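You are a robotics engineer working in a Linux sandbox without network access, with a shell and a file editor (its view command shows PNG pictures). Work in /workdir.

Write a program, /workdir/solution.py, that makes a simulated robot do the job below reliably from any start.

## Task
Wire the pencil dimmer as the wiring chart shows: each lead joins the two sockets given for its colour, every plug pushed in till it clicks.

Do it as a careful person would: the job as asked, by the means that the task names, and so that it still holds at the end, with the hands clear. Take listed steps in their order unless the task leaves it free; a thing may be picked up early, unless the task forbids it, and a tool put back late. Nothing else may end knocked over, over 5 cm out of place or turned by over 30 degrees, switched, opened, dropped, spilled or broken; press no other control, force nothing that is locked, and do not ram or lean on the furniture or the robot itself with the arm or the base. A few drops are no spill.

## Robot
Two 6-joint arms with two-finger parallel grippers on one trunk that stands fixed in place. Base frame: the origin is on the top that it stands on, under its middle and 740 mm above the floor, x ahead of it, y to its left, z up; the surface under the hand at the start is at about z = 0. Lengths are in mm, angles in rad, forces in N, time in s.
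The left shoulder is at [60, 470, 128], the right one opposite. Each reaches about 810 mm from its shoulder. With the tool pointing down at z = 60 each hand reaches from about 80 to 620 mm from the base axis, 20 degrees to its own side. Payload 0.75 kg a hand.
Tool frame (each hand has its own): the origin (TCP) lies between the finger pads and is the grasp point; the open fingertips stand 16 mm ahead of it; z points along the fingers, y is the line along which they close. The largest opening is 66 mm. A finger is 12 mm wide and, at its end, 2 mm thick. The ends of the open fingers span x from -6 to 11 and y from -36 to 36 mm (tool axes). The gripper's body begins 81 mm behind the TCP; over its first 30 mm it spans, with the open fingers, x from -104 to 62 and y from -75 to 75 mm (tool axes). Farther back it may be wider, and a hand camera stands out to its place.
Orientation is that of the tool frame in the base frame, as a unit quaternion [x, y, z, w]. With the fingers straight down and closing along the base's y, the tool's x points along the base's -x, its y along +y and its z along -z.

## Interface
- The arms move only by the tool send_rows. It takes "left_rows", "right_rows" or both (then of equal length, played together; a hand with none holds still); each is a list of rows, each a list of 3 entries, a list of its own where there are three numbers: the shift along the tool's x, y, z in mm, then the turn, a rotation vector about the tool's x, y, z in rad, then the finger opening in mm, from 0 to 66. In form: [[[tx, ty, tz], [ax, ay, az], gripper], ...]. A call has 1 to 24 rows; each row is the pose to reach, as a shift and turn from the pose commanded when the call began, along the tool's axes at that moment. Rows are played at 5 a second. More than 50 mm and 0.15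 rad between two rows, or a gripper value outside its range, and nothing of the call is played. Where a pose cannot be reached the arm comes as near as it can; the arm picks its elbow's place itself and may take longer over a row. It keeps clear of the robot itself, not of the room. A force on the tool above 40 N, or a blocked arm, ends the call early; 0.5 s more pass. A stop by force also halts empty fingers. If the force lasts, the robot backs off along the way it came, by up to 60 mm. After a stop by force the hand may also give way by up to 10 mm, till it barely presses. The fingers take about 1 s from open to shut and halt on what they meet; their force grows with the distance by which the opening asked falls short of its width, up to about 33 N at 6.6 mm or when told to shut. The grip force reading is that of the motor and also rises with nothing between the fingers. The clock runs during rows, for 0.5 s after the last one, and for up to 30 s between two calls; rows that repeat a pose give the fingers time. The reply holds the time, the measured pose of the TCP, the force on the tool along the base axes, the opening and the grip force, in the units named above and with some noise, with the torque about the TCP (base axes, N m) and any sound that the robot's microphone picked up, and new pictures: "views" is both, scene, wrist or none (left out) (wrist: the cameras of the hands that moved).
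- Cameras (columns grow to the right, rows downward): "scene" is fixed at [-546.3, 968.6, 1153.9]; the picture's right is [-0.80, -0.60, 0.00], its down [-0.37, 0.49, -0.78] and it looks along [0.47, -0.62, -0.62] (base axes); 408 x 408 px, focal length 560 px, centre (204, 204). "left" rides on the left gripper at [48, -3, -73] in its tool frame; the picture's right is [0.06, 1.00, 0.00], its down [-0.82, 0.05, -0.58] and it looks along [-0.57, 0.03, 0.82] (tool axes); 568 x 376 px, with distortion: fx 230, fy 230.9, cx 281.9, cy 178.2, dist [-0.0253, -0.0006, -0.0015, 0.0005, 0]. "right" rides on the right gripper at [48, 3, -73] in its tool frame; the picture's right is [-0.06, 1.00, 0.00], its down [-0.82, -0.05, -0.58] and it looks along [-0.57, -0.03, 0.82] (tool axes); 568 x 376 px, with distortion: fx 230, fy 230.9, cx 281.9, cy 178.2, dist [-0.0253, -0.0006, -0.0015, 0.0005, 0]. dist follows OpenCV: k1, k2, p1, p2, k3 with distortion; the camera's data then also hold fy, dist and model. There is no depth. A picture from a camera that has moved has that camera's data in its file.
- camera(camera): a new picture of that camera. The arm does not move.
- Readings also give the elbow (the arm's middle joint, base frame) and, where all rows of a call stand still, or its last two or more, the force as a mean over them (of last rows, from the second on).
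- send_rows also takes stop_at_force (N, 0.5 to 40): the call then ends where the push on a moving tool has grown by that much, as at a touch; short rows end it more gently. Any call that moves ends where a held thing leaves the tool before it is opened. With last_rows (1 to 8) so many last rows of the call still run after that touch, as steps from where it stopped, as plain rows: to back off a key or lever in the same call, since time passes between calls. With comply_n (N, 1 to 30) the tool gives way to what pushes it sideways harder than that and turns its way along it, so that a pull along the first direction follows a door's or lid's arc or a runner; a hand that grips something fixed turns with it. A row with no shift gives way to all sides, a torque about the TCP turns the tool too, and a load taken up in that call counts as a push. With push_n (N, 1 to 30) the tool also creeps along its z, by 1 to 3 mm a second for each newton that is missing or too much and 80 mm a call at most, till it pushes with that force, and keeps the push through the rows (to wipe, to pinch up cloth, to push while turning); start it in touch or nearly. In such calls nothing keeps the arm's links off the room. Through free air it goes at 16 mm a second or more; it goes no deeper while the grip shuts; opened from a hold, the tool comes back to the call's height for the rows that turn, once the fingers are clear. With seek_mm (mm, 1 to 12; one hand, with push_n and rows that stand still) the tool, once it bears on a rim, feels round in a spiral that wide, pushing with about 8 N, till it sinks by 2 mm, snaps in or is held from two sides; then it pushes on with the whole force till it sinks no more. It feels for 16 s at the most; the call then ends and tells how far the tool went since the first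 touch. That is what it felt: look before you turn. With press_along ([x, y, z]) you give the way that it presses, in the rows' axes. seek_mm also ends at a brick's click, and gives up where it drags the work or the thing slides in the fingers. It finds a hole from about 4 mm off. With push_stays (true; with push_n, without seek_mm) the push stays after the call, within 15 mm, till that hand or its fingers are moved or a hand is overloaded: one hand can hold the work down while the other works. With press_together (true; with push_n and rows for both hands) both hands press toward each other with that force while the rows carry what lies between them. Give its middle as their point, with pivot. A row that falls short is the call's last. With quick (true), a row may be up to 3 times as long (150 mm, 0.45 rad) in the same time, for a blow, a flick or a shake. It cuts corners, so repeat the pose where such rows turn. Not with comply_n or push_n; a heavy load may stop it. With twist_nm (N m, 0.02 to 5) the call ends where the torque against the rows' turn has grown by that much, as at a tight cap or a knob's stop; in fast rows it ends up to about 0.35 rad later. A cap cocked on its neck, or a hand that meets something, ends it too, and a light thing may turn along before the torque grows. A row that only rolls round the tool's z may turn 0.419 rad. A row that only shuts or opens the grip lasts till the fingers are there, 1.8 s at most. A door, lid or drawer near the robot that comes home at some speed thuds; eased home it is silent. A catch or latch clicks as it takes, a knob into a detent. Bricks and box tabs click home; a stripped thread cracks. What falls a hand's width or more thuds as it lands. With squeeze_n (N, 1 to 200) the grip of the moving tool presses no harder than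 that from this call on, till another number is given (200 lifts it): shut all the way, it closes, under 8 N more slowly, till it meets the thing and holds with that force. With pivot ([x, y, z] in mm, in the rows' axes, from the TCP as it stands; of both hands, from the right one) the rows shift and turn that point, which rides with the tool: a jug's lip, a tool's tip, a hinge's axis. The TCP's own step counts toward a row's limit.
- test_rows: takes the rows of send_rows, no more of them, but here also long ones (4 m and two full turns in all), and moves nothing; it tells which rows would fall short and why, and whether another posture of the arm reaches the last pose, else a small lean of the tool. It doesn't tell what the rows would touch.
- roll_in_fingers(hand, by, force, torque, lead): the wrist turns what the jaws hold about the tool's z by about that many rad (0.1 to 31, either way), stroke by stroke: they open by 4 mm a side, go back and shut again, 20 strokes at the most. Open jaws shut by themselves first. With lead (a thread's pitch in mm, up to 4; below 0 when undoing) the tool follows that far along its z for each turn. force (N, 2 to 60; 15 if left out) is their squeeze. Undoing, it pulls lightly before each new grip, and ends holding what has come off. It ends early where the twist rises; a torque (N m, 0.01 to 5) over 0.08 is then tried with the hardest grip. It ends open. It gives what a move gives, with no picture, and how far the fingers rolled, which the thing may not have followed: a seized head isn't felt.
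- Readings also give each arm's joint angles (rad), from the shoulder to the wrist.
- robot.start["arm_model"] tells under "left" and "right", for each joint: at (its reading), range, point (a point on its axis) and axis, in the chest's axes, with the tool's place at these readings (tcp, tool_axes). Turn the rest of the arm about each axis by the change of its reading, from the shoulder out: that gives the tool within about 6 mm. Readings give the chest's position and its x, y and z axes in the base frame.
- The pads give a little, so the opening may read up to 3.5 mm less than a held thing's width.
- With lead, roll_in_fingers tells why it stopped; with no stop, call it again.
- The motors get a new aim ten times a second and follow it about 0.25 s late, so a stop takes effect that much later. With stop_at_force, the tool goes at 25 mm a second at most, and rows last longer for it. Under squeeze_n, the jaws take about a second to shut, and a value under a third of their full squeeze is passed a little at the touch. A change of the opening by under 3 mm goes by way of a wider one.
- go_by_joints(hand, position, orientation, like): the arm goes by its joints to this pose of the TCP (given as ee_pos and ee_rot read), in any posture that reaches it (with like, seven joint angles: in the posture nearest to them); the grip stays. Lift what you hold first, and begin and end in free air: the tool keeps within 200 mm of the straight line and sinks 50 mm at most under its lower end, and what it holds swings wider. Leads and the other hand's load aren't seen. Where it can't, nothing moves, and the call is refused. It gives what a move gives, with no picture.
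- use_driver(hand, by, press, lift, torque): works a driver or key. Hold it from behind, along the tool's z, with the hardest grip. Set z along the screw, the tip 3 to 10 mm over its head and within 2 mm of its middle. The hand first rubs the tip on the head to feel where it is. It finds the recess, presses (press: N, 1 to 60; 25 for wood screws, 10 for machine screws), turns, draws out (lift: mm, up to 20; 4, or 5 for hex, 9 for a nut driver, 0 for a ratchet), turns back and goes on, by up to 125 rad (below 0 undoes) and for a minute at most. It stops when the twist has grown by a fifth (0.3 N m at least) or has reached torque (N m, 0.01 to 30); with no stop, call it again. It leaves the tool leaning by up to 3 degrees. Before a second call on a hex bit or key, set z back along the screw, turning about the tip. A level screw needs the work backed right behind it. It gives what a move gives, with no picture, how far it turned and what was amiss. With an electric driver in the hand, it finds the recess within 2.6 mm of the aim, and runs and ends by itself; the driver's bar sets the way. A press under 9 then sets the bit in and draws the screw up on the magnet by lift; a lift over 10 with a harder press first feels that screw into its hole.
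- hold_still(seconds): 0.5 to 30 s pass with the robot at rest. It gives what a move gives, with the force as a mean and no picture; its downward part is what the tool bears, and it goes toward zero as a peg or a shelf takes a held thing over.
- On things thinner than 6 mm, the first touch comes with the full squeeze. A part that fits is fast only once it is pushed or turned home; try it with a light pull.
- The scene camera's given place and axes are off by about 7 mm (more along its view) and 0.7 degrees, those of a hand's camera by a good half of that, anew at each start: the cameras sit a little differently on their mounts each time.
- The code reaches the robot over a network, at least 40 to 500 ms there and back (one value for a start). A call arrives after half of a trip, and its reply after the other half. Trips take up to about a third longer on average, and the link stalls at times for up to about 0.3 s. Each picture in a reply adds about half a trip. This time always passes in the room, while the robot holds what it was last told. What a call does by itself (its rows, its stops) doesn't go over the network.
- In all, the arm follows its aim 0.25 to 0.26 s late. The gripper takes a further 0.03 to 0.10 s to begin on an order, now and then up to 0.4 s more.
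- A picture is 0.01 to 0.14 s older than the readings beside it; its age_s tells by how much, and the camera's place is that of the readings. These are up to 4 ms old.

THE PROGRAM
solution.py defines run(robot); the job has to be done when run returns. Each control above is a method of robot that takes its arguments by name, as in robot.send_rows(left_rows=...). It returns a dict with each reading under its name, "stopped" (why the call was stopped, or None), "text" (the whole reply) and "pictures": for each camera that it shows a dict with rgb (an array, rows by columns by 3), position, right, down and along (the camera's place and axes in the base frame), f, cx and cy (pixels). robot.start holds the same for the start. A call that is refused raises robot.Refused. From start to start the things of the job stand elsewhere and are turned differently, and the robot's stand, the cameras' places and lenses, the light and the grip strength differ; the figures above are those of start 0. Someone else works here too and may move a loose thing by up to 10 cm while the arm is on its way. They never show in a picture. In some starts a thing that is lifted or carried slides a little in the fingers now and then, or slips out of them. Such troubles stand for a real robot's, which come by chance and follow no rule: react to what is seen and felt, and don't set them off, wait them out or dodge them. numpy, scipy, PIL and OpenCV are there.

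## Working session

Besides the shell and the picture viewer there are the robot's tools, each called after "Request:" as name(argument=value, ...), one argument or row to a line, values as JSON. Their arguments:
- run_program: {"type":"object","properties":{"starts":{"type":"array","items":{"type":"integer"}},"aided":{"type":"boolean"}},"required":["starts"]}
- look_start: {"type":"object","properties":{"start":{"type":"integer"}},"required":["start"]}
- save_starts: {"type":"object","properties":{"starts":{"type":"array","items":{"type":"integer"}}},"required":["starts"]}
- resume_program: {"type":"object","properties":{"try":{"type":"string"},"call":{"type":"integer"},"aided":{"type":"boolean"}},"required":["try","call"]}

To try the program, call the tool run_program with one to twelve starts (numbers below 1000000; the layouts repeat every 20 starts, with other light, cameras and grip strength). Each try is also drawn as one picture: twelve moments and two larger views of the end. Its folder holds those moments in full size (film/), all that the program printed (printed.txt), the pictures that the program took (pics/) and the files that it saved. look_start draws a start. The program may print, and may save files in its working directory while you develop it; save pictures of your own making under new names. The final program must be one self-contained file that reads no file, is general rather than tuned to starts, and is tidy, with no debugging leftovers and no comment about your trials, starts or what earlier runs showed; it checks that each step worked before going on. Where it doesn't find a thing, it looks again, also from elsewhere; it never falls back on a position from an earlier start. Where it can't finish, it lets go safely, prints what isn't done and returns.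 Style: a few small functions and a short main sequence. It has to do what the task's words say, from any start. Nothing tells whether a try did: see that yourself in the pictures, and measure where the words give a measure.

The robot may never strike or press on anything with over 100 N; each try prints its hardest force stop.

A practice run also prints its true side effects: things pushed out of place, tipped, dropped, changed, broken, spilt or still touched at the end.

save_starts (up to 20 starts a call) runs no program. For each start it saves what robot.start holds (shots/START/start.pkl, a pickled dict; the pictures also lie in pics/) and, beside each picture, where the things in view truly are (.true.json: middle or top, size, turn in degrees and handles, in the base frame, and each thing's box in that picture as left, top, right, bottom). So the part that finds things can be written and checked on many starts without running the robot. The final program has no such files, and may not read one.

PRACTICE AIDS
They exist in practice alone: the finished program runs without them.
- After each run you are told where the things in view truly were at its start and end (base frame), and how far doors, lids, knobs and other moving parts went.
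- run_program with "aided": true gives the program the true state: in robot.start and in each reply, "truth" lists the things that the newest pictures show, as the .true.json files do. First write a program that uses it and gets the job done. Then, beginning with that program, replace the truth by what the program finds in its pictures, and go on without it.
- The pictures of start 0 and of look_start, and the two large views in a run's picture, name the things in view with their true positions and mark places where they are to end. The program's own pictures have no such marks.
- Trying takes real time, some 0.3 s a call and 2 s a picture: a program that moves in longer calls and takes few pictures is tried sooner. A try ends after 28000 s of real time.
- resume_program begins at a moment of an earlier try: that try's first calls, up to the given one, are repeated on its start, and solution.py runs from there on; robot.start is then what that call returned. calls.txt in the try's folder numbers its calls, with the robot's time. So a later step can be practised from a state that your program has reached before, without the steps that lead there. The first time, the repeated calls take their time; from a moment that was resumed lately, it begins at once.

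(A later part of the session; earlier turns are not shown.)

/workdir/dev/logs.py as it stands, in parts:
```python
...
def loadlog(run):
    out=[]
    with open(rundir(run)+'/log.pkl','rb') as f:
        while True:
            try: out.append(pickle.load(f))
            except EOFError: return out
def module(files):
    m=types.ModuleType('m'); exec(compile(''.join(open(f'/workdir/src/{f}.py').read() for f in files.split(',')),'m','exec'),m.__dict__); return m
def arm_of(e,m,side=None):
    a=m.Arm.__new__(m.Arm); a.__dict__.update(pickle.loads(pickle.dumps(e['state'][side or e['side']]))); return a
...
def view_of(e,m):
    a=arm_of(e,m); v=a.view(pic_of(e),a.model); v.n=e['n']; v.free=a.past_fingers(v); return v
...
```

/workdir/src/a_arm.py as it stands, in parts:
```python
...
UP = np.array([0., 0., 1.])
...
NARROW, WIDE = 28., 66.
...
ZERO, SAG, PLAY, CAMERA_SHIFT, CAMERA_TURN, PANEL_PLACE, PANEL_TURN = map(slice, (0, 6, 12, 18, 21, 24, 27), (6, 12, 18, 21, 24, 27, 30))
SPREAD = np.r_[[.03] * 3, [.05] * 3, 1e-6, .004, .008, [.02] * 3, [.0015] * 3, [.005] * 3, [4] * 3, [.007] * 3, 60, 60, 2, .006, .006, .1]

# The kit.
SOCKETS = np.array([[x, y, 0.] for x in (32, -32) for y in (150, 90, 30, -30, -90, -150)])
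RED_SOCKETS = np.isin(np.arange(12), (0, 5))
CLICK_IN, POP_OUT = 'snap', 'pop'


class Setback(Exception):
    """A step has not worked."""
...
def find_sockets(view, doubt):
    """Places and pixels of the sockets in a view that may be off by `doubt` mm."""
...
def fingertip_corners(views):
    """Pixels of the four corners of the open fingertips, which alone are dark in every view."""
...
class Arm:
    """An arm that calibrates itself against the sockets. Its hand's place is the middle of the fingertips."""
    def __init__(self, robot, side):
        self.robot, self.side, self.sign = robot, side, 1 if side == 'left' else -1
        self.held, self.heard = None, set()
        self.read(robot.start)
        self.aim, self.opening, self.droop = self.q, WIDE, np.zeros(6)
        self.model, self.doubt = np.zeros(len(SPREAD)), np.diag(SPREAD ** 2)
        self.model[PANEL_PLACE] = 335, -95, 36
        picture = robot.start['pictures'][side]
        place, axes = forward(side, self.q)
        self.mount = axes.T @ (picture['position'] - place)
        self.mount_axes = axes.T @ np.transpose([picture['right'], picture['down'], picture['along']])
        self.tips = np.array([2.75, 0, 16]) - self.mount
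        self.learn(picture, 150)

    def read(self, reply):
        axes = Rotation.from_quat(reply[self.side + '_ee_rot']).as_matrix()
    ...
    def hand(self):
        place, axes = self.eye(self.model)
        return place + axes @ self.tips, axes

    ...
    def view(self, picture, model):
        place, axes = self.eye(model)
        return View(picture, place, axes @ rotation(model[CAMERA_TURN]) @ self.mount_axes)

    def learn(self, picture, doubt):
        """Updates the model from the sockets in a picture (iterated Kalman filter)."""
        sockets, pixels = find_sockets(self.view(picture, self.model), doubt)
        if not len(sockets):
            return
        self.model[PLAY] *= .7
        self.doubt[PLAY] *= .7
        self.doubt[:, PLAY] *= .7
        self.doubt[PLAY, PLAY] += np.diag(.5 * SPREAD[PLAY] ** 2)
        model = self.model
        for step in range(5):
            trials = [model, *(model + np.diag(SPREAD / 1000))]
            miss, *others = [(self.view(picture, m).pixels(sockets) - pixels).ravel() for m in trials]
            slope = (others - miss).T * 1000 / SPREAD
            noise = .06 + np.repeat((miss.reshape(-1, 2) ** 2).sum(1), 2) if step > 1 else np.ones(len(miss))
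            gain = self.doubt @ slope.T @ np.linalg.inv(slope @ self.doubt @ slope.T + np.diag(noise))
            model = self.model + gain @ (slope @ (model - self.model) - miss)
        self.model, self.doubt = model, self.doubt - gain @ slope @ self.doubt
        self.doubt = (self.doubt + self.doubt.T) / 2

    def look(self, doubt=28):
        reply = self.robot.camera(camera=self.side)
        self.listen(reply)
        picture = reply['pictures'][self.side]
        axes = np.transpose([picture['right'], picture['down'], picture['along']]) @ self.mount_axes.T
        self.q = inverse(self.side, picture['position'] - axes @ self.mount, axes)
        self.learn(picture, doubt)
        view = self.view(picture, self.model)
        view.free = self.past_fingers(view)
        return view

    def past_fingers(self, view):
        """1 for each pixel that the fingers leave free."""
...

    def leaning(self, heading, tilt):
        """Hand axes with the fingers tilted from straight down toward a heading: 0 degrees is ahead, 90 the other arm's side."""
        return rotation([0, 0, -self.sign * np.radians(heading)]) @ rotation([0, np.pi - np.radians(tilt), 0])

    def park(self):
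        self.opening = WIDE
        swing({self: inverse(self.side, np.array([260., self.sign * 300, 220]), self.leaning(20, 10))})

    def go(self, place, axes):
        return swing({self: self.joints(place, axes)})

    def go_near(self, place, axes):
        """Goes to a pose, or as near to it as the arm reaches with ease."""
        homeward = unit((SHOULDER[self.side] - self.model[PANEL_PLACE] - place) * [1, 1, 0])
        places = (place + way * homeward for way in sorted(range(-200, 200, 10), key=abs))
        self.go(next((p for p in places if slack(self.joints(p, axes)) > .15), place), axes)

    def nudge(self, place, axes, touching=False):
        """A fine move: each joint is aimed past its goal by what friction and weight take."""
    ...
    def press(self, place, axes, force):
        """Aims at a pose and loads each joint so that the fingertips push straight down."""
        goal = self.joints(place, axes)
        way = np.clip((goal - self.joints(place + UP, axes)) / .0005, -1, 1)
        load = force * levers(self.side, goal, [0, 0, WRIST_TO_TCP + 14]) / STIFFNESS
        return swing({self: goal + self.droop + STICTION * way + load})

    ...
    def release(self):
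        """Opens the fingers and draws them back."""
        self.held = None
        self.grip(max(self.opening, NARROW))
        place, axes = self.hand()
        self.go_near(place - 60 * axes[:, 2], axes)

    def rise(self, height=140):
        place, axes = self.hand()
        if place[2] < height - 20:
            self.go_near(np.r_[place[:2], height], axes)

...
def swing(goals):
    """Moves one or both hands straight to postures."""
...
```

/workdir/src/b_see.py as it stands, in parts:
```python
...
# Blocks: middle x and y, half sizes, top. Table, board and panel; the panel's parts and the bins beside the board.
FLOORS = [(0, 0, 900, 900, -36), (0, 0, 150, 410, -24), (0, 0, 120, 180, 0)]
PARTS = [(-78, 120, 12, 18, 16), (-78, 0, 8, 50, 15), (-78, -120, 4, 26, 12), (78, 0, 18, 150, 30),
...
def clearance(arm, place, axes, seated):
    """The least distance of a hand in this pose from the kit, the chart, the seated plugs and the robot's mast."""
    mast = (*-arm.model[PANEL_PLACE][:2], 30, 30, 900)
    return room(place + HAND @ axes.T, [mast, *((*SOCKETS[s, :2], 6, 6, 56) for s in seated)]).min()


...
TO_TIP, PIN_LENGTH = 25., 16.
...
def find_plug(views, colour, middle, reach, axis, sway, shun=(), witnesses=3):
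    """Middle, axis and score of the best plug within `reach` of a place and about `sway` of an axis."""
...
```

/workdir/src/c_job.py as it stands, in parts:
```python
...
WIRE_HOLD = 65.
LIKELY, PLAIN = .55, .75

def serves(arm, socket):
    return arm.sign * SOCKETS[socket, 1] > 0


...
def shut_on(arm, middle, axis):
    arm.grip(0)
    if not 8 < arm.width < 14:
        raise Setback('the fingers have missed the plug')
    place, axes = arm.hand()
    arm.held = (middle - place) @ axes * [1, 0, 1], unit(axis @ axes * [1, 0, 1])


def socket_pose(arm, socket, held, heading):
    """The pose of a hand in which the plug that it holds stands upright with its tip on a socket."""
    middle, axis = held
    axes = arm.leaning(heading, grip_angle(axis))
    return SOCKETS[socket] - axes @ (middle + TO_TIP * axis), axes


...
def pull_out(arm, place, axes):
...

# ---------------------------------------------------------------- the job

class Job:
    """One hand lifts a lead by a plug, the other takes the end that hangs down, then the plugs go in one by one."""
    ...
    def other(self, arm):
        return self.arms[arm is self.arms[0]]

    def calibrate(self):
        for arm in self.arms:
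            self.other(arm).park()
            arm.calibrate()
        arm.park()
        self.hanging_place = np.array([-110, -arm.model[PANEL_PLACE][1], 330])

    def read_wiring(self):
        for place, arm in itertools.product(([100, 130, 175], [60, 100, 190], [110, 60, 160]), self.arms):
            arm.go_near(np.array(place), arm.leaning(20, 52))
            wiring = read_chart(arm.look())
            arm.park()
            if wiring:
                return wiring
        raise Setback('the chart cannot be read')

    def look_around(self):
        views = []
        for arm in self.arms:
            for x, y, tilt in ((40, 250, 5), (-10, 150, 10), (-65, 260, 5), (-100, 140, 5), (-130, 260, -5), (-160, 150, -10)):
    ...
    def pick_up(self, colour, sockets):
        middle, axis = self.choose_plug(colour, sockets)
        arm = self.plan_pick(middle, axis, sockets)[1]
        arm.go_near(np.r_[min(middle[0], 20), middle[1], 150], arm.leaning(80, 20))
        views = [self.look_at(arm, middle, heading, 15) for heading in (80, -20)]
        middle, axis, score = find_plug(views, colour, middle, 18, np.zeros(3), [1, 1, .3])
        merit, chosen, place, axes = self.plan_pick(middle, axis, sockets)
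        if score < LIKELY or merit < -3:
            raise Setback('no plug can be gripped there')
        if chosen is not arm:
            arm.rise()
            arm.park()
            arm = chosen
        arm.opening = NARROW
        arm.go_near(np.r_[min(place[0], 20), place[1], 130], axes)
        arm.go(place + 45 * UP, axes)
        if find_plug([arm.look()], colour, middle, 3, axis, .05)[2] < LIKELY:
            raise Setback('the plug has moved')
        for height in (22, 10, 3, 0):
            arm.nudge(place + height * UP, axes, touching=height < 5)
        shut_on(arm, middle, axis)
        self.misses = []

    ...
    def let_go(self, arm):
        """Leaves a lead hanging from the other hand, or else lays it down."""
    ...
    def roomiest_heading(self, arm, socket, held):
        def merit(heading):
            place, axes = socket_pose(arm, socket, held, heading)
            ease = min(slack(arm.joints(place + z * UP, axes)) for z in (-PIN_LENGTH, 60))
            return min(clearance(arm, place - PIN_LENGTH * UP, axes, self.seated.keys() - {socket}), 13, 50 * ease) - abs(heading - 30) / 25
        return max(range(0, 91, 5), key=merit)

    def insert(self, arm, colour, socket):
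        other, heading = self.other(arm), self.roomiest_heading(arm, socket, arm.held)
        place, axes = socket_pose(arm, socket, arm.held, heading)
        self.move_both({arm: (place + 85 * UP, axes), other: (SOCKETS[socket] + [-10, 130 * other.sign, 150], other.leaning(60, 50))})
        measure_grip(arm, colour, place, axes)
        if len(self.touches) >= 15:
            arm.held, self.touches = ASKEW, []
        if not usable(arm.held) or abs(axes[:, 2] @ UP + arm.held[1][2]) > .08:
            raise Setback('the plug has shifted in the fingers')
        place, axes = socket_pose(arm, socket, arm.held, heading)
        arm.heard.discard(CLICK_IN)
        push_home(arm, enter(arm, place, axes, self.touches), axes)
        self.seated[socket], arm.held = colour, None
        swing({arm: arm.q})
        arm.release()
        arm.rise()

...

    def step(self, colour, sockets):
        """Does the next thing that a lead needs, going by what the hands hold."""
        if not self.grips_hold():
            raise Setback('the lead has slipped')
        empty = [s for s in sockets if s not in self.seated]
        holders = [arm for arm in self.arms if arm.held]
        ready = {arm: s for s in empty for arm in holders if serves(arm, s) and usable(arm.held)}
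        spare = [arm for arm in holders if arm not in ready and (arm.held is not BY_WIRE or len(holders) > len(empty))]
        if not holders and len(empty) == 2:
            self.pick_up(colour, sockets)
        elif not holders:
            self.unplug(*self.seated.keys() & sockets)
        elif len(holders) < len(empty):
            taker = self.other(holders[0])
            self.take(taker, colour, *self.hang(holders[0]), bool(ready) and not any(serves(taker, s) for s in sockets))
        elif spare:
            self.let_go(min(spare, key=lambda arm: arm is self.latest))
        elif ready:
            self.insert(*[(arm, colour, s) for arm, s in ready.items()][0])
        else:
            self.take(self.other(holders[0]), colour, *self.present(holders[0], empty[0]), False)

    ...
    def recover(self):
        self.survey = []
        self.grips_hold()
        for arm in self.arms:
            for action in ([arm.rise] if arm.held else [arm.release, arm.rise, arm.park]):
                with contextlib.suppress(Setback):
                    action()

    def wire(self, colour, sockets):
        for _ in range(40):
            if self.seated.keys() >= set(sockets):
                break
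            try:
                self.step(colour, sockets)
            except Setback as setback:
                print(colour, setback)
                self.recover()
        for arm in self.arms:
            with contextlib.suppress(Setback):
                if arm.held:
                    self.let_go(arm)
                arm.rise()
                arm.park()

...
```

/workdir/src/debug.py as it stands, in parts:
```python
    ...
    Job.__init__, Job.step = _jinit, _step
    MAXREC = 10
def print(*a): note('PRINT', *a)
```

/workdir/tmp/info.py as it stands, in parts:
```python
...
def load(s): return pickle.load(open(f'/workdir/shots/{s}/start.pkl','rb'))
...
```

```bash
cd /workdir && cat dev/fake.py; cat dev/mk2.py; cat dev/sum.py; cat dev/n.sh
```

```text
"""kinematic dry run: no pictures, ideal plugs"""
import sys; sys.path.insert(0,'/workdir/dev')
from logs import *
import traceback
np.set_printoptions(precision=2,suppress=True,linewidth=200)
from scipy.spatial import cKDTree
import functools
@functools.lru_cache
def dense(w):
    P=[]
    for z in np.arange(0,-97,-8):
        t=min(-z/78,1)
        for x in np.linspace(5+17*t,-5-34*t,5):
            for y in (w/2,w/2+2+20*t): P+=[(x,y,z),(x,-y,z)]
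    def box(a,b): return np.stack(np.meshgrid(*[np.linspace(p,q,int(abs(q-p)/12)+2) for p,q in zip(a,b)]),-1).reshape(-1,3).tolist()
    return np.array(P+box((-42,-75,-97),(15,75,-135))+box((30,-21,-84),(60,21,-110))+box((-35,-25,-97),(35,25,-240))+box((-107,-21,-100),(-40,21,-125)))
for Y in (-45,-95,-145):
    m=module('a_arm,b_see,c_job'); T=[0]; worst={}
    def init(a,robot,side):
        a.robot=robot; a.side=side; a.sign=1 if side=='left' else -1; a.model=np.zeros(30); a.model[24:27]=335,Y,36; a.mount=np.array([48,0,-73.]); a.tips=np.array([2.75,0,16])-a.mount
        a.q=a.aim=m.inverse(side,np.array([335,a.sign*110,230.]),a.leaning(0,0)); a.opening=a.width=66; a.droop=np.zeros(6); a.held=None; a.heard=set()
    m.Arm.__init__=init; m.STICTION*=0; m.STIFFNESS*=1e6
    def play(paths,**k):
        f=sys._getframe(1)
        while f.f_code.co_name in('swing','go','go_near','nudge','press','rise','move_both','look_at','release'): f=f.f_back
        tag=f'{f.f_code.co_name}:{f.f_lineno}'
        n=len(next(iter(paths.values()))); T[0]+=.8+.2*n
        for i in range(n):
            for a,p in paths.items(): a.q=a.aim=p[i]; a.width=max(a.opening,11); a.heard={'snap'}
            P=[a.hand()[0]+dense(a.width)@a.hand()[1].T for a in job.arms]
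            d=cKDTree(P[0]).query(P[1])[0].min()
            c=min(m.clearance(a,*a.hand(),job.seated.keys()-{CUR[0]}) for a in paths); s=min(m.slack(a.q) for a in paths)
            worst[tag]=np.minimum(worst.get(tag,[999]*3),[d,c,s])
        return {'stopped':None,'text':'snap'}
    m.play=play; m.Arm.look=lambda a,*k:types.SimpleNamespace(place=0,axes=0); CUR=[0]
    nom={'red':(-98,1),'green':(0,1),'orange':(98,1),'yellow':(-98,-1),'blue':(0,-1),'black':(98,-1)}
    def find(views,c,mid,reach,axis,sway,shun=(),w=3):
        if len(views)>3: return np.array([nom[c][0]+(21 if len(shun) else -21),241.4*nom[c][1],-18]),np.array([0.,-nom[c][1],0]),1
        return mid,(axis if np.any(axis) else np.array([0.,-nom[c][1],0])),1
    m.find_plug=find
    sp=m.Job.roomiest_heading
    def sp2(j,a,s,held):
        h=sp(j,a,s,held); p,R=m.socket_pose(a,s,held,h); CUR[0]=s; H[s+1]=(h,round(m.clearance(a,p-16*m.UP,R,j.seated.keys()-{s}))); return h
    m.Job.roomiest_heading=sp2; H={}
    m.Job.recover=lambda j:(traceback.print_exc(),sys.exit())
    job=m.Job(None)
    m.Arm.calibrate=lambda a:0; job.calibrate()
    W=dict(red=[0,6],yellow=[7,9],green=[8,10],blue=[5,11],orange=[2,4],black=[1,3]); m.read_chart=lambda v:W; job.read_wiring()
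    for c in sorted(W,key=lambda c:m.awkwardness(W[c])): job.wire(c,W[c])
    print(Y,'time',T[0],H)
    for k,v in worst.items():
        if v[0]<40 or v[1]<11 or (v[1]<35 and k[:4] in ("take","pres","let_","look","read")) or v[2]<.2: print('  ',k,v)
"""mk2.py a.py,b.py [rundir call]"""
import sys,pickle,base64
sys.path.insert(0,'/workdir/dev')
from logs import *
src=''
for f in sys.argv[1].split(','):
    if f=='debug' and len(sys.argv)>2:
        e=[e for e in loadlog(sys.argv[2]) if e['n']<=int(sys.argv[3])][-1]
        src+=f"\nSTATE = {base64.b64encode(pickle.dumps(e['state']))!r}\nCALL0 = {sys.argv[3]}\n"
    src+=open(f'/workdir/src/{f}.py').read()
open('/workdir/solution.py','w').write(src)
compile(src,'s','exec')
"""sum.py RUN[:START] [from-to] : compact story"""
import sys,glob,re
run,_,st=sys.argv[1].partition(':')
for d in sorted(glob.glob(f'/workdir/runs/{int(run):03d}_start{st or "*"}')):
    out=[]; col=None; ne=npush=0; n=0
    for l in open(d+'/notes.txt'):
        w=l.split()
        if not w: continue
        if w[0].isdigit(): n=w[0]
        if w[0]=='STEP':
            if w[1]!=col: col=w[1]; out.append(f'\n  {col}:')
            out.append(f'|{n}'); ne=npush=0
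        elif w[0]=='FIND': out.append(re.search(r'\] \w+ (-?\d\.\d\d)',l)[1].replace('0.','.'))
        elif w[0]=='SETBACK': out.append('**'+' '.join(w[1:])[:46]+'**')
        elif w[0]=='CHART': out.append('chart '+('none' if w[1]=='None' else 'ok' if l.count("'red': [0, 6], 'orange': [2, 4], 'yellow': [7, 9], 'green': [8, 10], 'blue': [5, 11], 'black': [1, 3]") else 'WRONG'))
        elif w[0] in('PRINT','cpu') and (w[0]!='PRINT' or w[1] not in (col,'CHECK')): out.append('\n  '+l.strip()[:200])
        elif 'enter.press' in l: ne+=1
        elif 'push_home.press' in l: npush+=1
        if 'heard' in l: out.append(f'e{ne//3}p{npush} '*('snap' in l)+l[l.index('heard')+7:].strip()[:30].upper())
    print(d.split('/')[-1],' '.join(out))
#!/bin/bash
# n.sh RUN START FROM TO
awk -v a=$3 -v b=$4 '$1 ~ /^[0-9]+$/ {n=$1+0} n>=a && n<=b' /workdir/runs/$(printf %03d $1)_start$2/notes.txt | sed -E 's/^([0-9]+) [a-z_]+\./\1 /; s/_step\.//' | tr -s ' ' | cut -c1-${5:-170}
```

```bash
cd /workdir && python3 dev/sum.py 15:2 | tail -40; ls runs | tail; df -h . | tail -1
```

```text
015_start2 chart none chart ok 
  orange: |29 .98 .92 .78 .96 |68 1.09 1.09 1.10 |85 1.13 e1p2 SNAP |104 .96 **the pin does not find the hole** |148 1.03 **the plug has shifted in the fingers** |157 1.00 e1p2 SNAP 
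  black: |177 .89 .90 .98 1.08 |216 .98 1.31 1.27 |233 1.17 e1p5 SNAP |258 1.09 e1p2 SNAP 
  green: |278 1.21 1.18 1.04 1.12 |291 .89 1.11 1.12 |308 1.13 **the plug has shifted in the fingers** |315 1.16 e1p2 SNAP |334 .98 e1p3 SNAP 
  yellow: |355 .99 .88 .88 .93 |394 .94 1.06 1.06 |411 1.11 e1p2 SNAP |430 1.06 **the plug has shifted in the fingers** |439 1.13 e1p2 SNAP 
  blue: |459 1.00 .99 .89 1.05 |498 .86 1.03 1.01 |515 .96 e1p2 SNAP |534 .69 .71 .70 |548 |550 .82 **the plug has shifted in the fingers** |559 .85 **the plug has shifted in the fingers** |568 |572 |587 POP .82 .96 .99 |603 .87 e1p6 SNAP |629 .78 .76 .71 |643 |645 .90 **the plug has shifted in the fingers** |654 .89 **the pin does not find the hole** |698 .84 **the pin does not find the hole** |742 .81 **the plug does not click** |785 .56 **the plug has shifted in the fingers** 
  PRINT EXC       ^^^^^^^^^^^^^^^^^^^^^^^^^^^^^^ 
  cpu 65.923962476
014_start2
014_start5
014_start6
014_start7
015_start0
015_start13
015_start2
015_start5
015_start6
015_start7
/dev/vda        252G  3.3G   78G   5% /
```

```bash
cd /workdir && ls shots | head -50 | tr '\n' ' '; sed -n 1,40p dev/logs.py; cat > tmp/t1.py <<'E'
import sys; sys.path.insert(0,'/workdir/dev')
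from logs import *
import os
np.set_printoptions(precision=1,suppress=True,linewidth=200)
m=module('a_arm')
for s in sorted(os.listdir('shots'),key=int):
    st=pickle.load(open(f'shots/{s}/start.pkl','rb'))
    rob=types.SimpleNamespace(start=st)
    o=[]
    for side in('left','right'):
        a=m.Arm(rob,side); p0=a.model[24:26].copy()
        n=len(m.find_sockets(a.view(st['pictures'][side],a.model),20)[0])
        a.model=np.zeros(30); a.doubt=np.diag(m.SPREAD**2); a.model[24:27]=st[side+'_ee_pos'][0],0,36
        a.learn(st['pictures'][side],300)
        n2=len(m.find_sockets(a.view(st['pictures'][side],a.model),20)[0])
        o+=[side[0],n,p0,n2,a.model[24:26]]
    print(s,*o)
E
python3 tmp/t1.py
```

```text
0 1 10 11 12 13 14 15 16 17 18 19 2 3 4 5 6 7 8 9 import sys,pickle,cv2,numpy as np,glob,types
def rundir(run):
    a,_,b=str(run).partition(':')
    return glob.glob(f'/workdir/runs/{int(a):03d}_start{b or "*"}')[0]
def loadlog(run):
    out=[]
    with open(rundir(run)+'/log.pkl','rb') as f:
        while True:
            try: out.append(pickle.load(f))
            except EOFError: return out
def module(files):
    m=types.ModuleType('m'); exec(compile(''.join(open(f'/workdir/src/{f}.py').read() for f in files.split(',')),'m','exec'),m.__dict__); return m
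def arm_of(e,m,side=None):
    a=m.Arm.__new__(m.Arm); a.__dict__.update(pickle.loads(pickle.dumps(e['state'][side or e['side']]))); return a
def pic_of(e):
    p=dict(e['r']['pictures'][e['side']]); p['rgb']=cv2.imdecode(p['rgb'],1); return p
def view_of(e,m):
    a=arm_of(e,m); v=a.view(pic_of(e),a.model); v.n=e['n']; v.free=a.past_fingers(v); return v
def grid(ims,cols,out='/workdir/tmp/v.png'):
    h=max(i.shape[0] for i in ims);w=max(i.shape[1] for i in ims)
    ims=[cv2.copyMakeBorder(i,0,h-i.shape[0],0,w-i.shape[1],0) for i in ims]
    while len(ims)%cols: ims.append(np.zeros_like(ims[0]))
    cv2.imwrite(out,np.vstack([np.hstack(ims[i:i+cols]) for i in range(0,len(ims),cols)])[...,::-1])
if __name__=='__main__':
    L=loadlog(sys.argv[1]); cols=int(sys.argv[2]); sc=float(sys.argv[3]); tags=sys.argv[4:]
    ims=[]
    for e in L:
        def hit(t):
            if '-' in t: a,b=map(int,t.split('-')); return a<=e['n']<=b
            return t==str(e['n']) or (not t.isdigit() and t in e['tag'])
        if 'side' in e and (not tags or any(map(hit,tags))):
            im=cv2.resize(pic_of(e)['rgb'][::-1,::-1].copy(),None,fx=sc,fy=sc,interpolation=cv2.INTER_AREA)
            cv2.putText(im,f"{e['n']} {e['tag'][-24:]} {e['side'][0]}",(5,15),0,0.45,(0,255,255),1); ims.append(im)
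    grid(ims,cols); print(len(ims))
0 l 9 [336.  -95.7] 9 [339.2 -92.9] r 12 [ 338.8 -101.7] 12 [336.8 -98.9]
1 l 8 [ 322.6 -101.4] 8 [324.  -98.9] r 12 [319.8 -86.9] 12 [318.  -84.3]
2 l 8 [329.2 -97. ] 8 [332.3 -94.2] r 12 [333.2 -97.1] 12 [331.1 -94.2]
3 l 7 [344.1 -87.2] 7 [346.  -84.6] r 12 [342.2 -94.6] 12 [339.7 -91.5]
4 l 8 [350.7 -86.8] 8 [353.1 -84.1] r 12 [ 342.3 -104.3] 12 [ 339.9 -101.2]
5 l 12 [327.8 -54.5] 12 [326.7 -52.4] r 12 [328.2 -43.9] 12 [325.8 -41.1]
6 l 5 [ 331.  -151.8] 5 [ 336.7 -148.9] r 12 [ 329.6 -133.4] 12 [ 325.3 -129.3]
7 l 9 [ 328.4 -105.2] 9 [ 330.9 -102.6] r 8 [324.7 -91.5] 8 [324.7 -89.1]
8 l 8 [342.9 -92.9] 8 [345.2 -90.2] r 12 [ 337.6 -100.2] 12 [335.4 -97.2]
9 l 8 [326.6 -96.1] 8 [328.6 -93.5] r 12 [327.5 -91.8] 12 [325.3 -88.9]
10 l 9 [331.  -88.5] 9 [333.6 -85.8] r 12 [324.1 -96. ] 12 [322.1 -93.2]
11 l 4 [ 313.7 -128.2] 4 [ 317.2 -125.2] r 6 [ 331.9 -140.1] 6 [ 335.2 -137.7]
12 l 9 [342.2 -85.8] 9 [345.3 -82.9] r 10 [329.9 -93.4] 10 [325.1 -89.3]
13 l 9 [ 322.1 -100.9] 9 [325.1 -98.2] r 12 [338.5 -91.1] 12 [335.8 -87.9]
14 l 8 [318.1 -98.3] 8 [320.4 -95.7] r 12 [322.5 -98.1] 12 [319.9 -95. ]
15 l 9 [325.9 -99.4] 9 [328.8 -96.7] r 12 [ 339.4 -103.4] 12 [ 337.  -100.3]
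16 l 7 [327.9 -92. ] 7 [330.2 -89.4] r 12 [334.2 -94.1] 12 [332.1 -91.2]
17 l 9 [346.4 -99.2] 9 [348.3 -96.6] r 10 [331.2 -82.1] 10 [326.3 -77.9]
18 l 9 [329.2 -94. ] 9 [332.2 -91.3] r 12 [333.4 -92.1] 12 [331.5 -89.4]
19 l 9 [ 325.3 -150.2] 9 [ 329.7 -147.3] r 11 [ 334.5 -145.6] 11 [ 333.9 -143. ]
```

```bash
cd /workdir && cat > tmp/t2.py <<'E'
import sys; sys.path.insert(0,'/workdir/dev')
from logs import *
np.set_printoptions(precision=1,suppress=True,linewidth=200)
m=module('a_arm')
for d in sorted(glob.glob('runs/01[2-9]_*')+glob.glob('runs/02*')):
    r=d[5:8]+':'+d.split('start')[1]
    try: L=loadlog(r)
    except Exception: continue
    for side in('left','right'):
        E=[e for e in L if e.get('side')==side and 'calibrate' in e['tag']]
        if not E: continue
        V=[view_of(e,m) for e in E]; a=arm_of(E[-1],m)
        rays=V[-1].rays(m.fingertip_corners(V))@a.hand()[1]; rays/=rays[:,2:]
        C=rays*a.width/(rays[2:,1]-rays[:2,1]).mean()
        print(r,side[0],[len(m.find_sockets(v,20)[0]) for v in V],C.mean(0)-(np.array([2.75,0,16])-a.mount),(C-C.mean(0))[:,:2].ravel())
E
python3 tmp/t2.py
```

```text
013:0 l [10, 11, 9, 7, 4] [ 2.2 -1.4 -1.2] [ -5.4 -32.9   4.8 -33.   -4.7  32.9   5.2  33. ]
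013:0 r [10, 12, 9, 6, 4] [ 0.6 -2.2  5.9] [ -4.9 -32.8   4.7 -33.1  -4.8  32.8   5.   33.1]
013:13 l [9, 11, 9, 6, 4] [ 6.3 -0.3 -1.8] [ -4.7 -32.8   5.  -33.1  -4.9  32.9   4.7  33. ]
013:13 r [11, 12, 11, 7, 4] [ 0.7 -2.1 -7.7] [ -5.5 -32.9   5.  -33.   -4.9  32.9   5.4  33. ]
013:5 l [11, 12, 9, 6, 4] [-1.7  1.3  5.5] [ -5.2 -32.8   4.7 -33.1  -4.6  33.    5.1  32.9]
013:5 r [10, 11, 9, 6, 4] [ 5.7  1.1 -3.2] [ -5.1 -32.9   4.7 -33.   -4.8  32.9   5.2  33. ]
013:6 l [8, 12, 9, 6, 4] [  9.1  -3.2 -10.4] [ -4.8 -32.8   5.1 -33.1  -5.2  33.    4.9  32.9]
013:6 r [11, 11, 8, 7, 4] [-0.5  3.7 -0.3] [ -5.  -33.    5.2 -32.9  -5.2  32.9   5.1  33. ]
014:0 l [10, 11, 9, 7, 4] [ 2.2 -1.4 -1.2] [ -5.4 -32.9   4.8 -33.   -4.6  32.9   5.2  33. ]
014:0 r [10, 12, 9, 6, 4] [ 0.5 -2.2  5.9] [ -4.9 -32.8   4.7 -33.1  -4.8  32.8   5.   33.1]
014:13 l [9, 11, 9, 6, 4] [ 6.3 -0.3 -1.8] [ -4.8 -32.8   5.  -33.1  -4.9  32.9   4.8  33. ]
014:13 r [12, 12, 11, 7, 4] [ 0.7 -2.1 -7.7] [ -5.5 -32.9   4.9 -33.   -4.8  32.9   5.4  33. ]
014:2 l [10, 11, 8, 7, 4] [ 3.1 -5.5  0.6] [ -5.2 -33.    4.9 -33.   -4.9  33.    5.2  33. ]
014:2 r [10, 12, 9, 6, 4] [ 2.8 -3.3  1.8] [ -5.3 -33.1   4.9 -32.9  -4.9  33.    5.3  33. ]
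014:5 l [11, 12, 9, 6, 4] [-1.8  1.5  5.5] [ -5.2 -32.8   4.7 -33.1  -4.6  33.    5.   32.9]
014:5 r [10, 11, 9, 6, 4] [ 5.6  1.1 -3.2] [ -5.1 -32.9   4.7 -33.   -4.8  32.9   5.2  33. ]
014:6 l [8, 12, 9, 6, 4] [  9.1  -3.2 -10.4] [ -4.8 -32.8   5.1 -33.1  -5.2  33.    4.9  32.9]
014:6 r [11, 11, 8, 7, 4] [-0.5  3.7 -0.3] [ -5.  -33.    5.1 -32.9  -5.1  32.9   5.   33. ]
014:7 l [11, 11, 8, 6, 4] [-4.3 -4.6  1.4] [ -4.8 -33.    5.2 -33.   -5.1  33.    4.7  33. ]
014:7 r [11, 11, 9, 6, 4] [ 0.7 -0.4 -2.4] [ -5.6 -33.1   4.5 -32.9  -4.5  33.    5.7  33. ]
015:0 l [10, 11, 9, 7, 4] [ 2.2 -1.4 -1.2] [ -5.4 -32.9   4.8 -33.   -4.6  32.9   5.2  33. ]
015:0 r [10, 12, 9, 6, 4] [ 0.5 -2.2  5.9] [ -4.9 -32.8   4.7 -33.1  -4.8  32.8   5.   33.1]
015:13 l [9, 11, 9, 6, 4] [ 6.2 -0.4 -1.8] [ -4.8 -32.9   5.  -33.   -4.9  32.9   4.7  33. ]
015:13 r [12, 12, 11, 7, 4] [ 0.7 -2.2 -7.7] [ -5.5 -32.9   4.9 -33.   -4.8  32.9   5.4  33. ]
015:2 l [10, 11, 8, 7, 4] [ 3.1 -5.5  0.6] [ -5.2 -33.    5.  -33.   -4.9  33.1   5.2  32.9]
015:2 r [10, 12, 9, 6, 4] [ 2.8 -3.4  1.7] [ -5.3 -33.1   4.9 -32.9  -4.9  33.    5.2  33. ]
015:5 l [11, 12, 9, 6, 4] [-1.7  1.4  5.5] [ -5.2 -32.8   4.7 -33.1  -4.6  33.    5.   32.9]
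015:5 r [10, 11, 9, 6, 4] [ 5.7  1.  -3.2] [ -5.2 -32.9   4.7 -33.   -4.8  32.9   5.2  33. ]
015:6 l [8, 12, 9, 6, 4] [  9.1  -3.2 -10.4] [ -4.8 -32.8   5.1 -33.1  -5.2  33.    4.9  32.9]
015:6 r [11, 11, 8, 7, 4] [-0.4  3.8 -0.3] [ -5.  -33.    5.1 -32.9  -5.2  32.9   5.   33. ]
015:7 l [11, 11, 8, 6, 4] [-4.4 -4.7  1.4] [ -4.8 -33.    5.2 -33.   -5.1  33.    4.7  33. ]
015:7 r [11, 11, 10, 6, 4] [ 0.6 -0.3 -2.4] [ -5.6 -33.    4.4 -33.   -4.5  33.    5.6  33. ]
```

```bash
cd /workdir && cp -r src tmp/src_015b && python3 - <<'E'
import re
p='src/a_arm.py'; s=open(p).read()
s=s.replace("[.007] * 3, 60, 60, 2,","[.007] * 3, 100, 150, 2,")
old=s[s.index("        self.model, self.doubt = np.zeros(len(SPREAD))"):s.index("        picture = robot.start['pictures'][side]")]
s=s.replace(old,"")
s=s.replace("""        self.learn(picture, 150)

    def read(""","""        self.forget()
        self.learn(picture, 300)

    def forget(self):
        \"\"\"Starts from a faultless arm, with the panel somewhere in front of the robot.\"\"\"
        self.model, self.doubt = np.zeros(len(SPREAD)), np.diag(SPREAD ** 2)
        self.model[PANEL_PLACE] = self.robot.start[self.side + '_ee_pos'][0], 0, PANEL_HEIGHT

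    def read(""")
s=s.replace("RED_SOCKETS = np.isin(np.arange(12), (0, 5))\n","RED_SOCKETS = np.isin(np.arange(12), (0, 5))\nPANEL_HEIGHT = 36.\n")
s=s.replace('''"""Updates the model from the sockets in a picture (iterated Kalman filter)."""''','''"""Updates the model from the sockets in a picture (iterated Kalman filter) and returns their number."""''')
s=s.replace("""        if not len(sockets):
            return
""","""        if not len(sockets):
            return 0
""")
s=s.replace("""        self.doubt = (self.doubt + self.doubt.T) / 2
""","""        self.doubt = (self.doubt + self.doubt.T) / 2
        return len(sockets)
""")
s=s.replace("""        self.learn(picture, doubt)
        view = self.view(picture, self.model)
        view.free = self.past_fingers(view)
""","""        sockets = self.learn(picture, doubt)
        view = self.view(picture, self.model)
        view.free, view.sockets = self.past_fingers(view), sockets
""")
old=s[s.index("    def calibrate(self):"):s.index("    def leaning(")]
new='''    def calibrate(self):
        """Looks at the sockets from several sides, then measures where the fingertips are."""
        for lift in (0, 20, 40, 60):
            views = []
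            for x, y, z, heading, tilt in CALIBRATION_POSES:
                self.go_near(np.array([x, self.sign * y, z + lift]), self.leaning(heading, tilt))
                views.append(self.look(28 if any(view.sockets for view in views) else 200))
            corners = fingertip_corners(views, self.width) @ self.hand()[1]
            self.tips, guess = corners.mean(0), self.tips
            if sum(view.sockets for view in views) >= 20 and np.allclose(abs(corners - self.tips)[:, :2], [5, WIDE / 2], atol=1.5):
                return
            self.tips = guess
            self.rise()
            self.forget()
        raise Setback(f'the {self.side} arm cannot be calibrated')

'''
new='''    def calibrate(self):
        """Looks at the sockets from several sides, then measures where the fingertips are."""
        for lift in (0, 20, 40, 60):
            views = []
            for x, y, z, heading, tilt in CALIBRATION_POSES:
                self.go_near(np.array([x, self.sign * y, z + lift]), self.leaning(heading, tilt))
                views.append(self.look(28 if any(view.sockets for view in views) else 200))
            if sum(view.sockets for view in views) < 20:
                self.forget()
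                continue
            rays = views[-1].rays(fingertip_corners(views)) @ self.hand()[1]
            rays /= rays[:, 2:]
            corners = rays * self.width / (rays[2:, 1] - rays[:2, 1]).mean()
            if np.allclose(abs(corners - corners.mean(0)), [5, WIDE / 2, 0], atol=1.5 + lift / 40):
                self.tips = corners.mean(0)
                return
        raise Setback(f'the {self.side} arm cannot be calibrated')

'''
s=s.replace(old,new)
s=s.replace("# The kit.","""# Where an arm looks from to learn them: x, y toward its own side, z, heading and tilt.
CALIBRATION_POSES = (-20, 100, 150, 0, -5), (-20, 100, 110, 70, 0), (-90, 100, 90, 10, 30), (0, 150, 90, -20, -25), (0, 190, 90, -80, -40)

# The kit.""")
open(p,'w').write(s)

p='src/b_see.py'; s=open(p).read()
s=s.replace("(0, 0, 900, 900, -36)","(0, 0, 900, 900, -PANEL_HEIGHT)")
open(p,'w').write(s)

p='src/c_job.py'; s=open(p).read()
s=s.replace("LIKELY, PLAIN = .55, .75","LIKELY, PLAIN = .65, .85")
s=s.replace("find_plug(views, colour, middle, 18, np.zeros(3)","find_plug(views, colour, middle, 24, np.zeros(3)")
old=s[s.index("        self.seated[socket], arm.held = colour, None"):s.index("    def step(self")]
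new='''        self.seated[socket] = colour
        leave(arm)

    def grip_seated(self, socket):
        """Grips the plug in a socket; returns the arm and the pose in which it would have the plug's tip on the socket."""
        arm = next(a for a in self.arms if serves(a, socket))
        axis = np.array([np.sin(.87), 0, np.cos(.87)])
        held = 6 * axis - 4 * UP, axis
        place, axes = socket_pose(arm, socket, held, self.roomiest_heading(arm, socket, held))
        for a in self.arms:
            a.rise()
        self.other(arm).park()
        arm.opening = NARROW
        for height in (80, 0):
            arm.go(place - 40 * axes[:, 2] + height * UP, axes)
        arm.look()
        for way in (25, 10, 2, 0):
            arm.nudge(place - PIN_LENGTH * UP - way * axes[:, 2], axes)
        shut_on(arm, SOCKETS[socket] + (TO_TIP - PIN_LENGTH) * UP, -UP)
        return arm, place, axes

    def unplug(self, socket):
        """Takes a lead by its seated plug again, so that the loose end can be hung up."""
        del self.seated[socket]
        pull_out(*self.grip_seated(socket))

'''
s=s.replace(old,new)
s=s.replace('''# ---------------------------------------------------------------- the job
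''','''def leave(arm):
    """Takes the load off a seated plug and lets go of it."""
    arm.held = None
    swing({arm: arm.q})
    arm.release()
    arm.rise()


# ---------------------------------------------------------------- the job
''')
old=s[s.index("    def wire(self"):]
new='''    def clear_hands(self):
        for arm in self.arms:
            with contextlib.suppress(Setback):
                if arm.held:
                    self.let_go(arm)
                arm.rise()
                arm.park()

    def wire(self, colour, sockets):
        for _ in range(25):
            try:
                self.step(colour, sockets)
            except Setback as setback:
                print(f'{colour} lead: {setback}')
                self.recover()
            if self.seated.keys() >= set(sockets):
                break
        self.clear_hands()

    def secure(self):
        """After a plug was heard to come loose: forgets those that have left their sockets and presses the others home."""
        views = self.look_around()
        for arm in self.arms:
            arm.heard.clear()
        for socket, colour in list(self.seated.items()):
            if find_plug(views, colour, SOCKETS[socket] + 12 * UP, 2, -UP, .03)[2] < .4:
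                del self.seated[socket]
        for socket in list(self.seated):
            try:
                arm, place, axes = self.grip_seated(socket)
                for force in (8, 13, 17):
                    arm.press(place - PIN_LENGTH * UP, axes, force)
                leave(arm)
            except Setback:
                self.recover()

    def missing(self, wiring):
        """The colours that are still to be wired, in a handy order."""
        return sorted((c for c in wiring if not self.seated.keys() >= set(wiring[c])), key=lambda c: awkwardness(wiring[c]))


def awkwardness(sockets):
    """Back row first, and last the leads at the panel's ends, which the hands have to pass over."""
    x, y, _ = SOCKETS[sockets].mean(0)
    return abs(y) > 100, -x, y


def run(robot):
    job = Job(robot)
    try:
        job.calibrate()
        wiring = job.read_wiring()
        for _ in range(3):
            for colour in job.missing(wiring):
                job.wire(colour, wiring[colour])
            if any(POP_OUT in arm.heard for arm in job.arms):
                job.secure()
        print('Not wired:', ', '.join(job.missing(wiring)) or 'nothing')
    except Setback as setback:
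        job.clear_hands()
        print(f'Not done, as {setback}. Sockets with a plug:', sorted(socket + 1 for socket in job.seated))
'''
s=s.replace(old,new)
open(p,'w').write(s)

p='dev/fake.py'; s=open(p).read()
s=s.replace("m.play=play;","m.play=play; pr=m.Arm.press; m.Arm.press=lambda a,p,R,f:pr(a,p-m.UP*(f==7)*3,R,f);")
s=s.replace("    print(Y,'time'","    job.secure()\n    print(Y,'time'")
open(p,'w').write(s)
E
timeout 550 python3 dev/fake.py
```

```text
-45 time 820.6000000000004 {3: (25, 5), 5: (25, 5), 2: (25, 5), 4: (25, 5), 9: (5, 13), 11: (25, 15), 8: (30, 14), 10: (5, 13), 12: (15, 14), 6: (60, 16), 7: (45, 12), 1: (65, 15)}
   pick_up:754 [463.2    8.96   0.26]
   grip:349 [13.43  4.69  0.25]
   take:807 [22.25 50.62  0.31]
   <lambda>:35 [58.1   4.69  0.23]
   leave:659 [63.74  4.69  0.25]
   leave:660 [65.98  2.82  0.25]
   let_go:832 [ 37.55 100.1    0.4 ]
   grip_seated:867 [148.33   5.93   0.26]
   grip_seated:870 [187.5    1.46   0.27]
-95 time 822.2000000000003 {3: (25, 5), 5: (25, 5), 2: (25, 5), 4: (25, 5), 9: (5, 13), 11: (25, 15), 8: (30, 14), 10: (5, 13), 12: (15, 14), 6: (60, 16), 7: (45, 12), 1: (70, 13)}
   pick_up:754 [416.94   8.96   0.26]
   grip:349 [13.43  4.69  0.26]
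   take:802 [47.74 44.15  0.19]
   take:807 [22.25 51.02  0.26]
   <lambda>:35 [58.1   4.69  0.28]
   leave:659 [63.74  4.69  0.28]
   leave:660 [66.04  2.82  0.26]
   let_go:832 [37.55 99.99  0.4 ]
   grip_seated:867 [102.99   5.93   0.32]
   grip_seated:870 [140.02   1.46   0.28]
-145 time 830.2000000000002 {3: (25, 5), 5: (25, 5), 2: (25, 5), 4: (25, 5), 9: (5, 13), 11: (20, 16), 8: (30, 14), 10: (5, 13), 12: (0, 16), 6: (60, 16), 7: (45, 12), 1: (70, 13)}
   pick_up:754 [371.65   8.96   0.33]
   grip:349 [9.61 4.69 0.24]
   sight:781 [20.36 23.17  0.34]
   take:802 [46.41 37.06  0.16]
   take:807 [19.3  51.02  0.21]
   <lambda>:35 [58.1   4.69  0.24]
   leave:659 [63.74  4.69  0.24]
   leave:660 [66.12 -0.99  0.17]
   leave:661 [58.68 21.05  0.19]
   present:772 [21.06 87.82  0.39]
   let_go:832 [28.46 99.83  0.43]
   grip_seated:867 [58.74  5.93  0.17]
   grip_seated:870 [94.43  1.46  0.24]
```

```bash
cd /workdir && python3 - <<'E'
p='src/c_job.py'; s=open(p).read()
s=s.replace('''        del self.seated[socket]
        pull_out(*self.grip_seated(socket))
''','''        arm, place, axes = self.grip_seated(socket)
        del self.seated[socket]
        pull_out(arm, place, axes)
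''')
open(p,'w').write(s)
p='dev/fake.py'; s=open(p).read()
s=s.replace("            worst[tag]=","            if c<3.5: print('   LOW',tag,CUR[0]+1,round(c,1),[round(m.clearance(a,*a.hand(),[])) for a in paths],[a.hand()[0] for a in paths])\n            worst[tag]=")
s=s.replace("for Y in (-45,-95,-145):","for Y in map(int,sys.argv[1:] or (-45,-95,-145)):")
open(p,'w').write(s)
E
timeout 550 python3 dev/fake.py -145 | head -30; sed -n '/def unplug/,/def step/p' src/c_job.py
```

```text
   LOW grip_seated:870 3 2.5 [25] [array([17.45, 36.78, 28.54])]
   LOW grip_seated:870 3 1.5 [16] [array([27.84, 31.94, 18.87])]
   LOW leave:660 3 2.8 [43] [array([-6.79, 48.09, 51.11])]
   LOW grip_seated:870 5 2.5 [29] [array([ 17.45, -96.78,  28.54])]
   LOW grip_seated:870 5 1.5 [20] [array([ 27.84, -91.94,  18.87])]
   LOW leave:660 5 -1.0 [26] [array([ 21.  , -95.32,  25.33])]
   LOW leave:660 5 -0.3 [39] [array([   7.14, -101.79,   38.22])]
   LOW leave:660 5 2.8 [47] [array([  -6.79, -108.09,   51.11])]
   LOW grip_seated:870 2 2.5 [25] [array([17.45, 96.78, 28.54])]
   LOW grip_seated:870 2 1.5 [16] [array([27.84, 91.94, 18.87])]
   LOW leave:660 2 2.8 [43] [array([ -6.79, 108.09,  51.11])]
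   LOW grip_seated:870 4 2.5 [26] [array([ 17.45, -36.78,  28.54])]
   LOW grip_seated:870 4 1.5 [17] [array([ 27.84, -31.94,  18.87])]
   LOW leave:660 4 2.8 [44] [array([ -6.79, -48.09,  51.11])]
-145 time 830.2000000000002 {3: (25, 5), 5: (25, 5), 2: (25, 5), 4: (25, 5), 9: (5, 13), 11: (20, 16), 8: (30, 14), 10: (5, 13), 12: (0, 16), 6: (60, 16), 7: (45, 12), 1: (70, 13)}
   pick_up:754 [371.65   8.96   0.33]
   grip:349 [9.61 4.69 0.24]
   sight:781 [20.36 23.17  0.34]
   take:802 [46.41 37.06  0.16]
   take:807 [19.3  51.02  0.21]
   <lambda>:36 [58.1   4.69  0.24]
   leave:659 [63.74  4.69  0.24]
   leave:660 [66.12 -0.99  0.17]
   leave:661 [58.68 21.05  0.19]
   present:772 [21.06 87.82  0.39]
   let_go:832 [28.46 99.83  0.43]
   grip_seated:867 [58.74  5.93  0.17]
   grip_seated:870 [94.43  1.46  0.24]
    def unplug(self, socket):
        """Takes a lead by its seated plug again, so that the loose end can be hung up."""
        arm, place, axes = self.grip_seated(socket)
        del self.seated[socket]
        pull_out(arm, place, axes)

    def step(self, colour, sockets):
```

```bash
cd /workdir && sed -i 's/MAXREC = 10/MAXREC = 14/' src/debug.py && sed -i "s/w\[1\] not in (col,'CHECK')/w[1] not in (col,'CHECK')/; s/'enter.press' in l: ne+=1/'touch.press' in l: ne+=1/" dev/sum.py && python3 dev/mk2.py a_arm,b_see,c_job,debug && python3 -m pyflakes solution.py 2>/dev/null | head; wc -l solution.py
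```

```text
1085 solution.py
```

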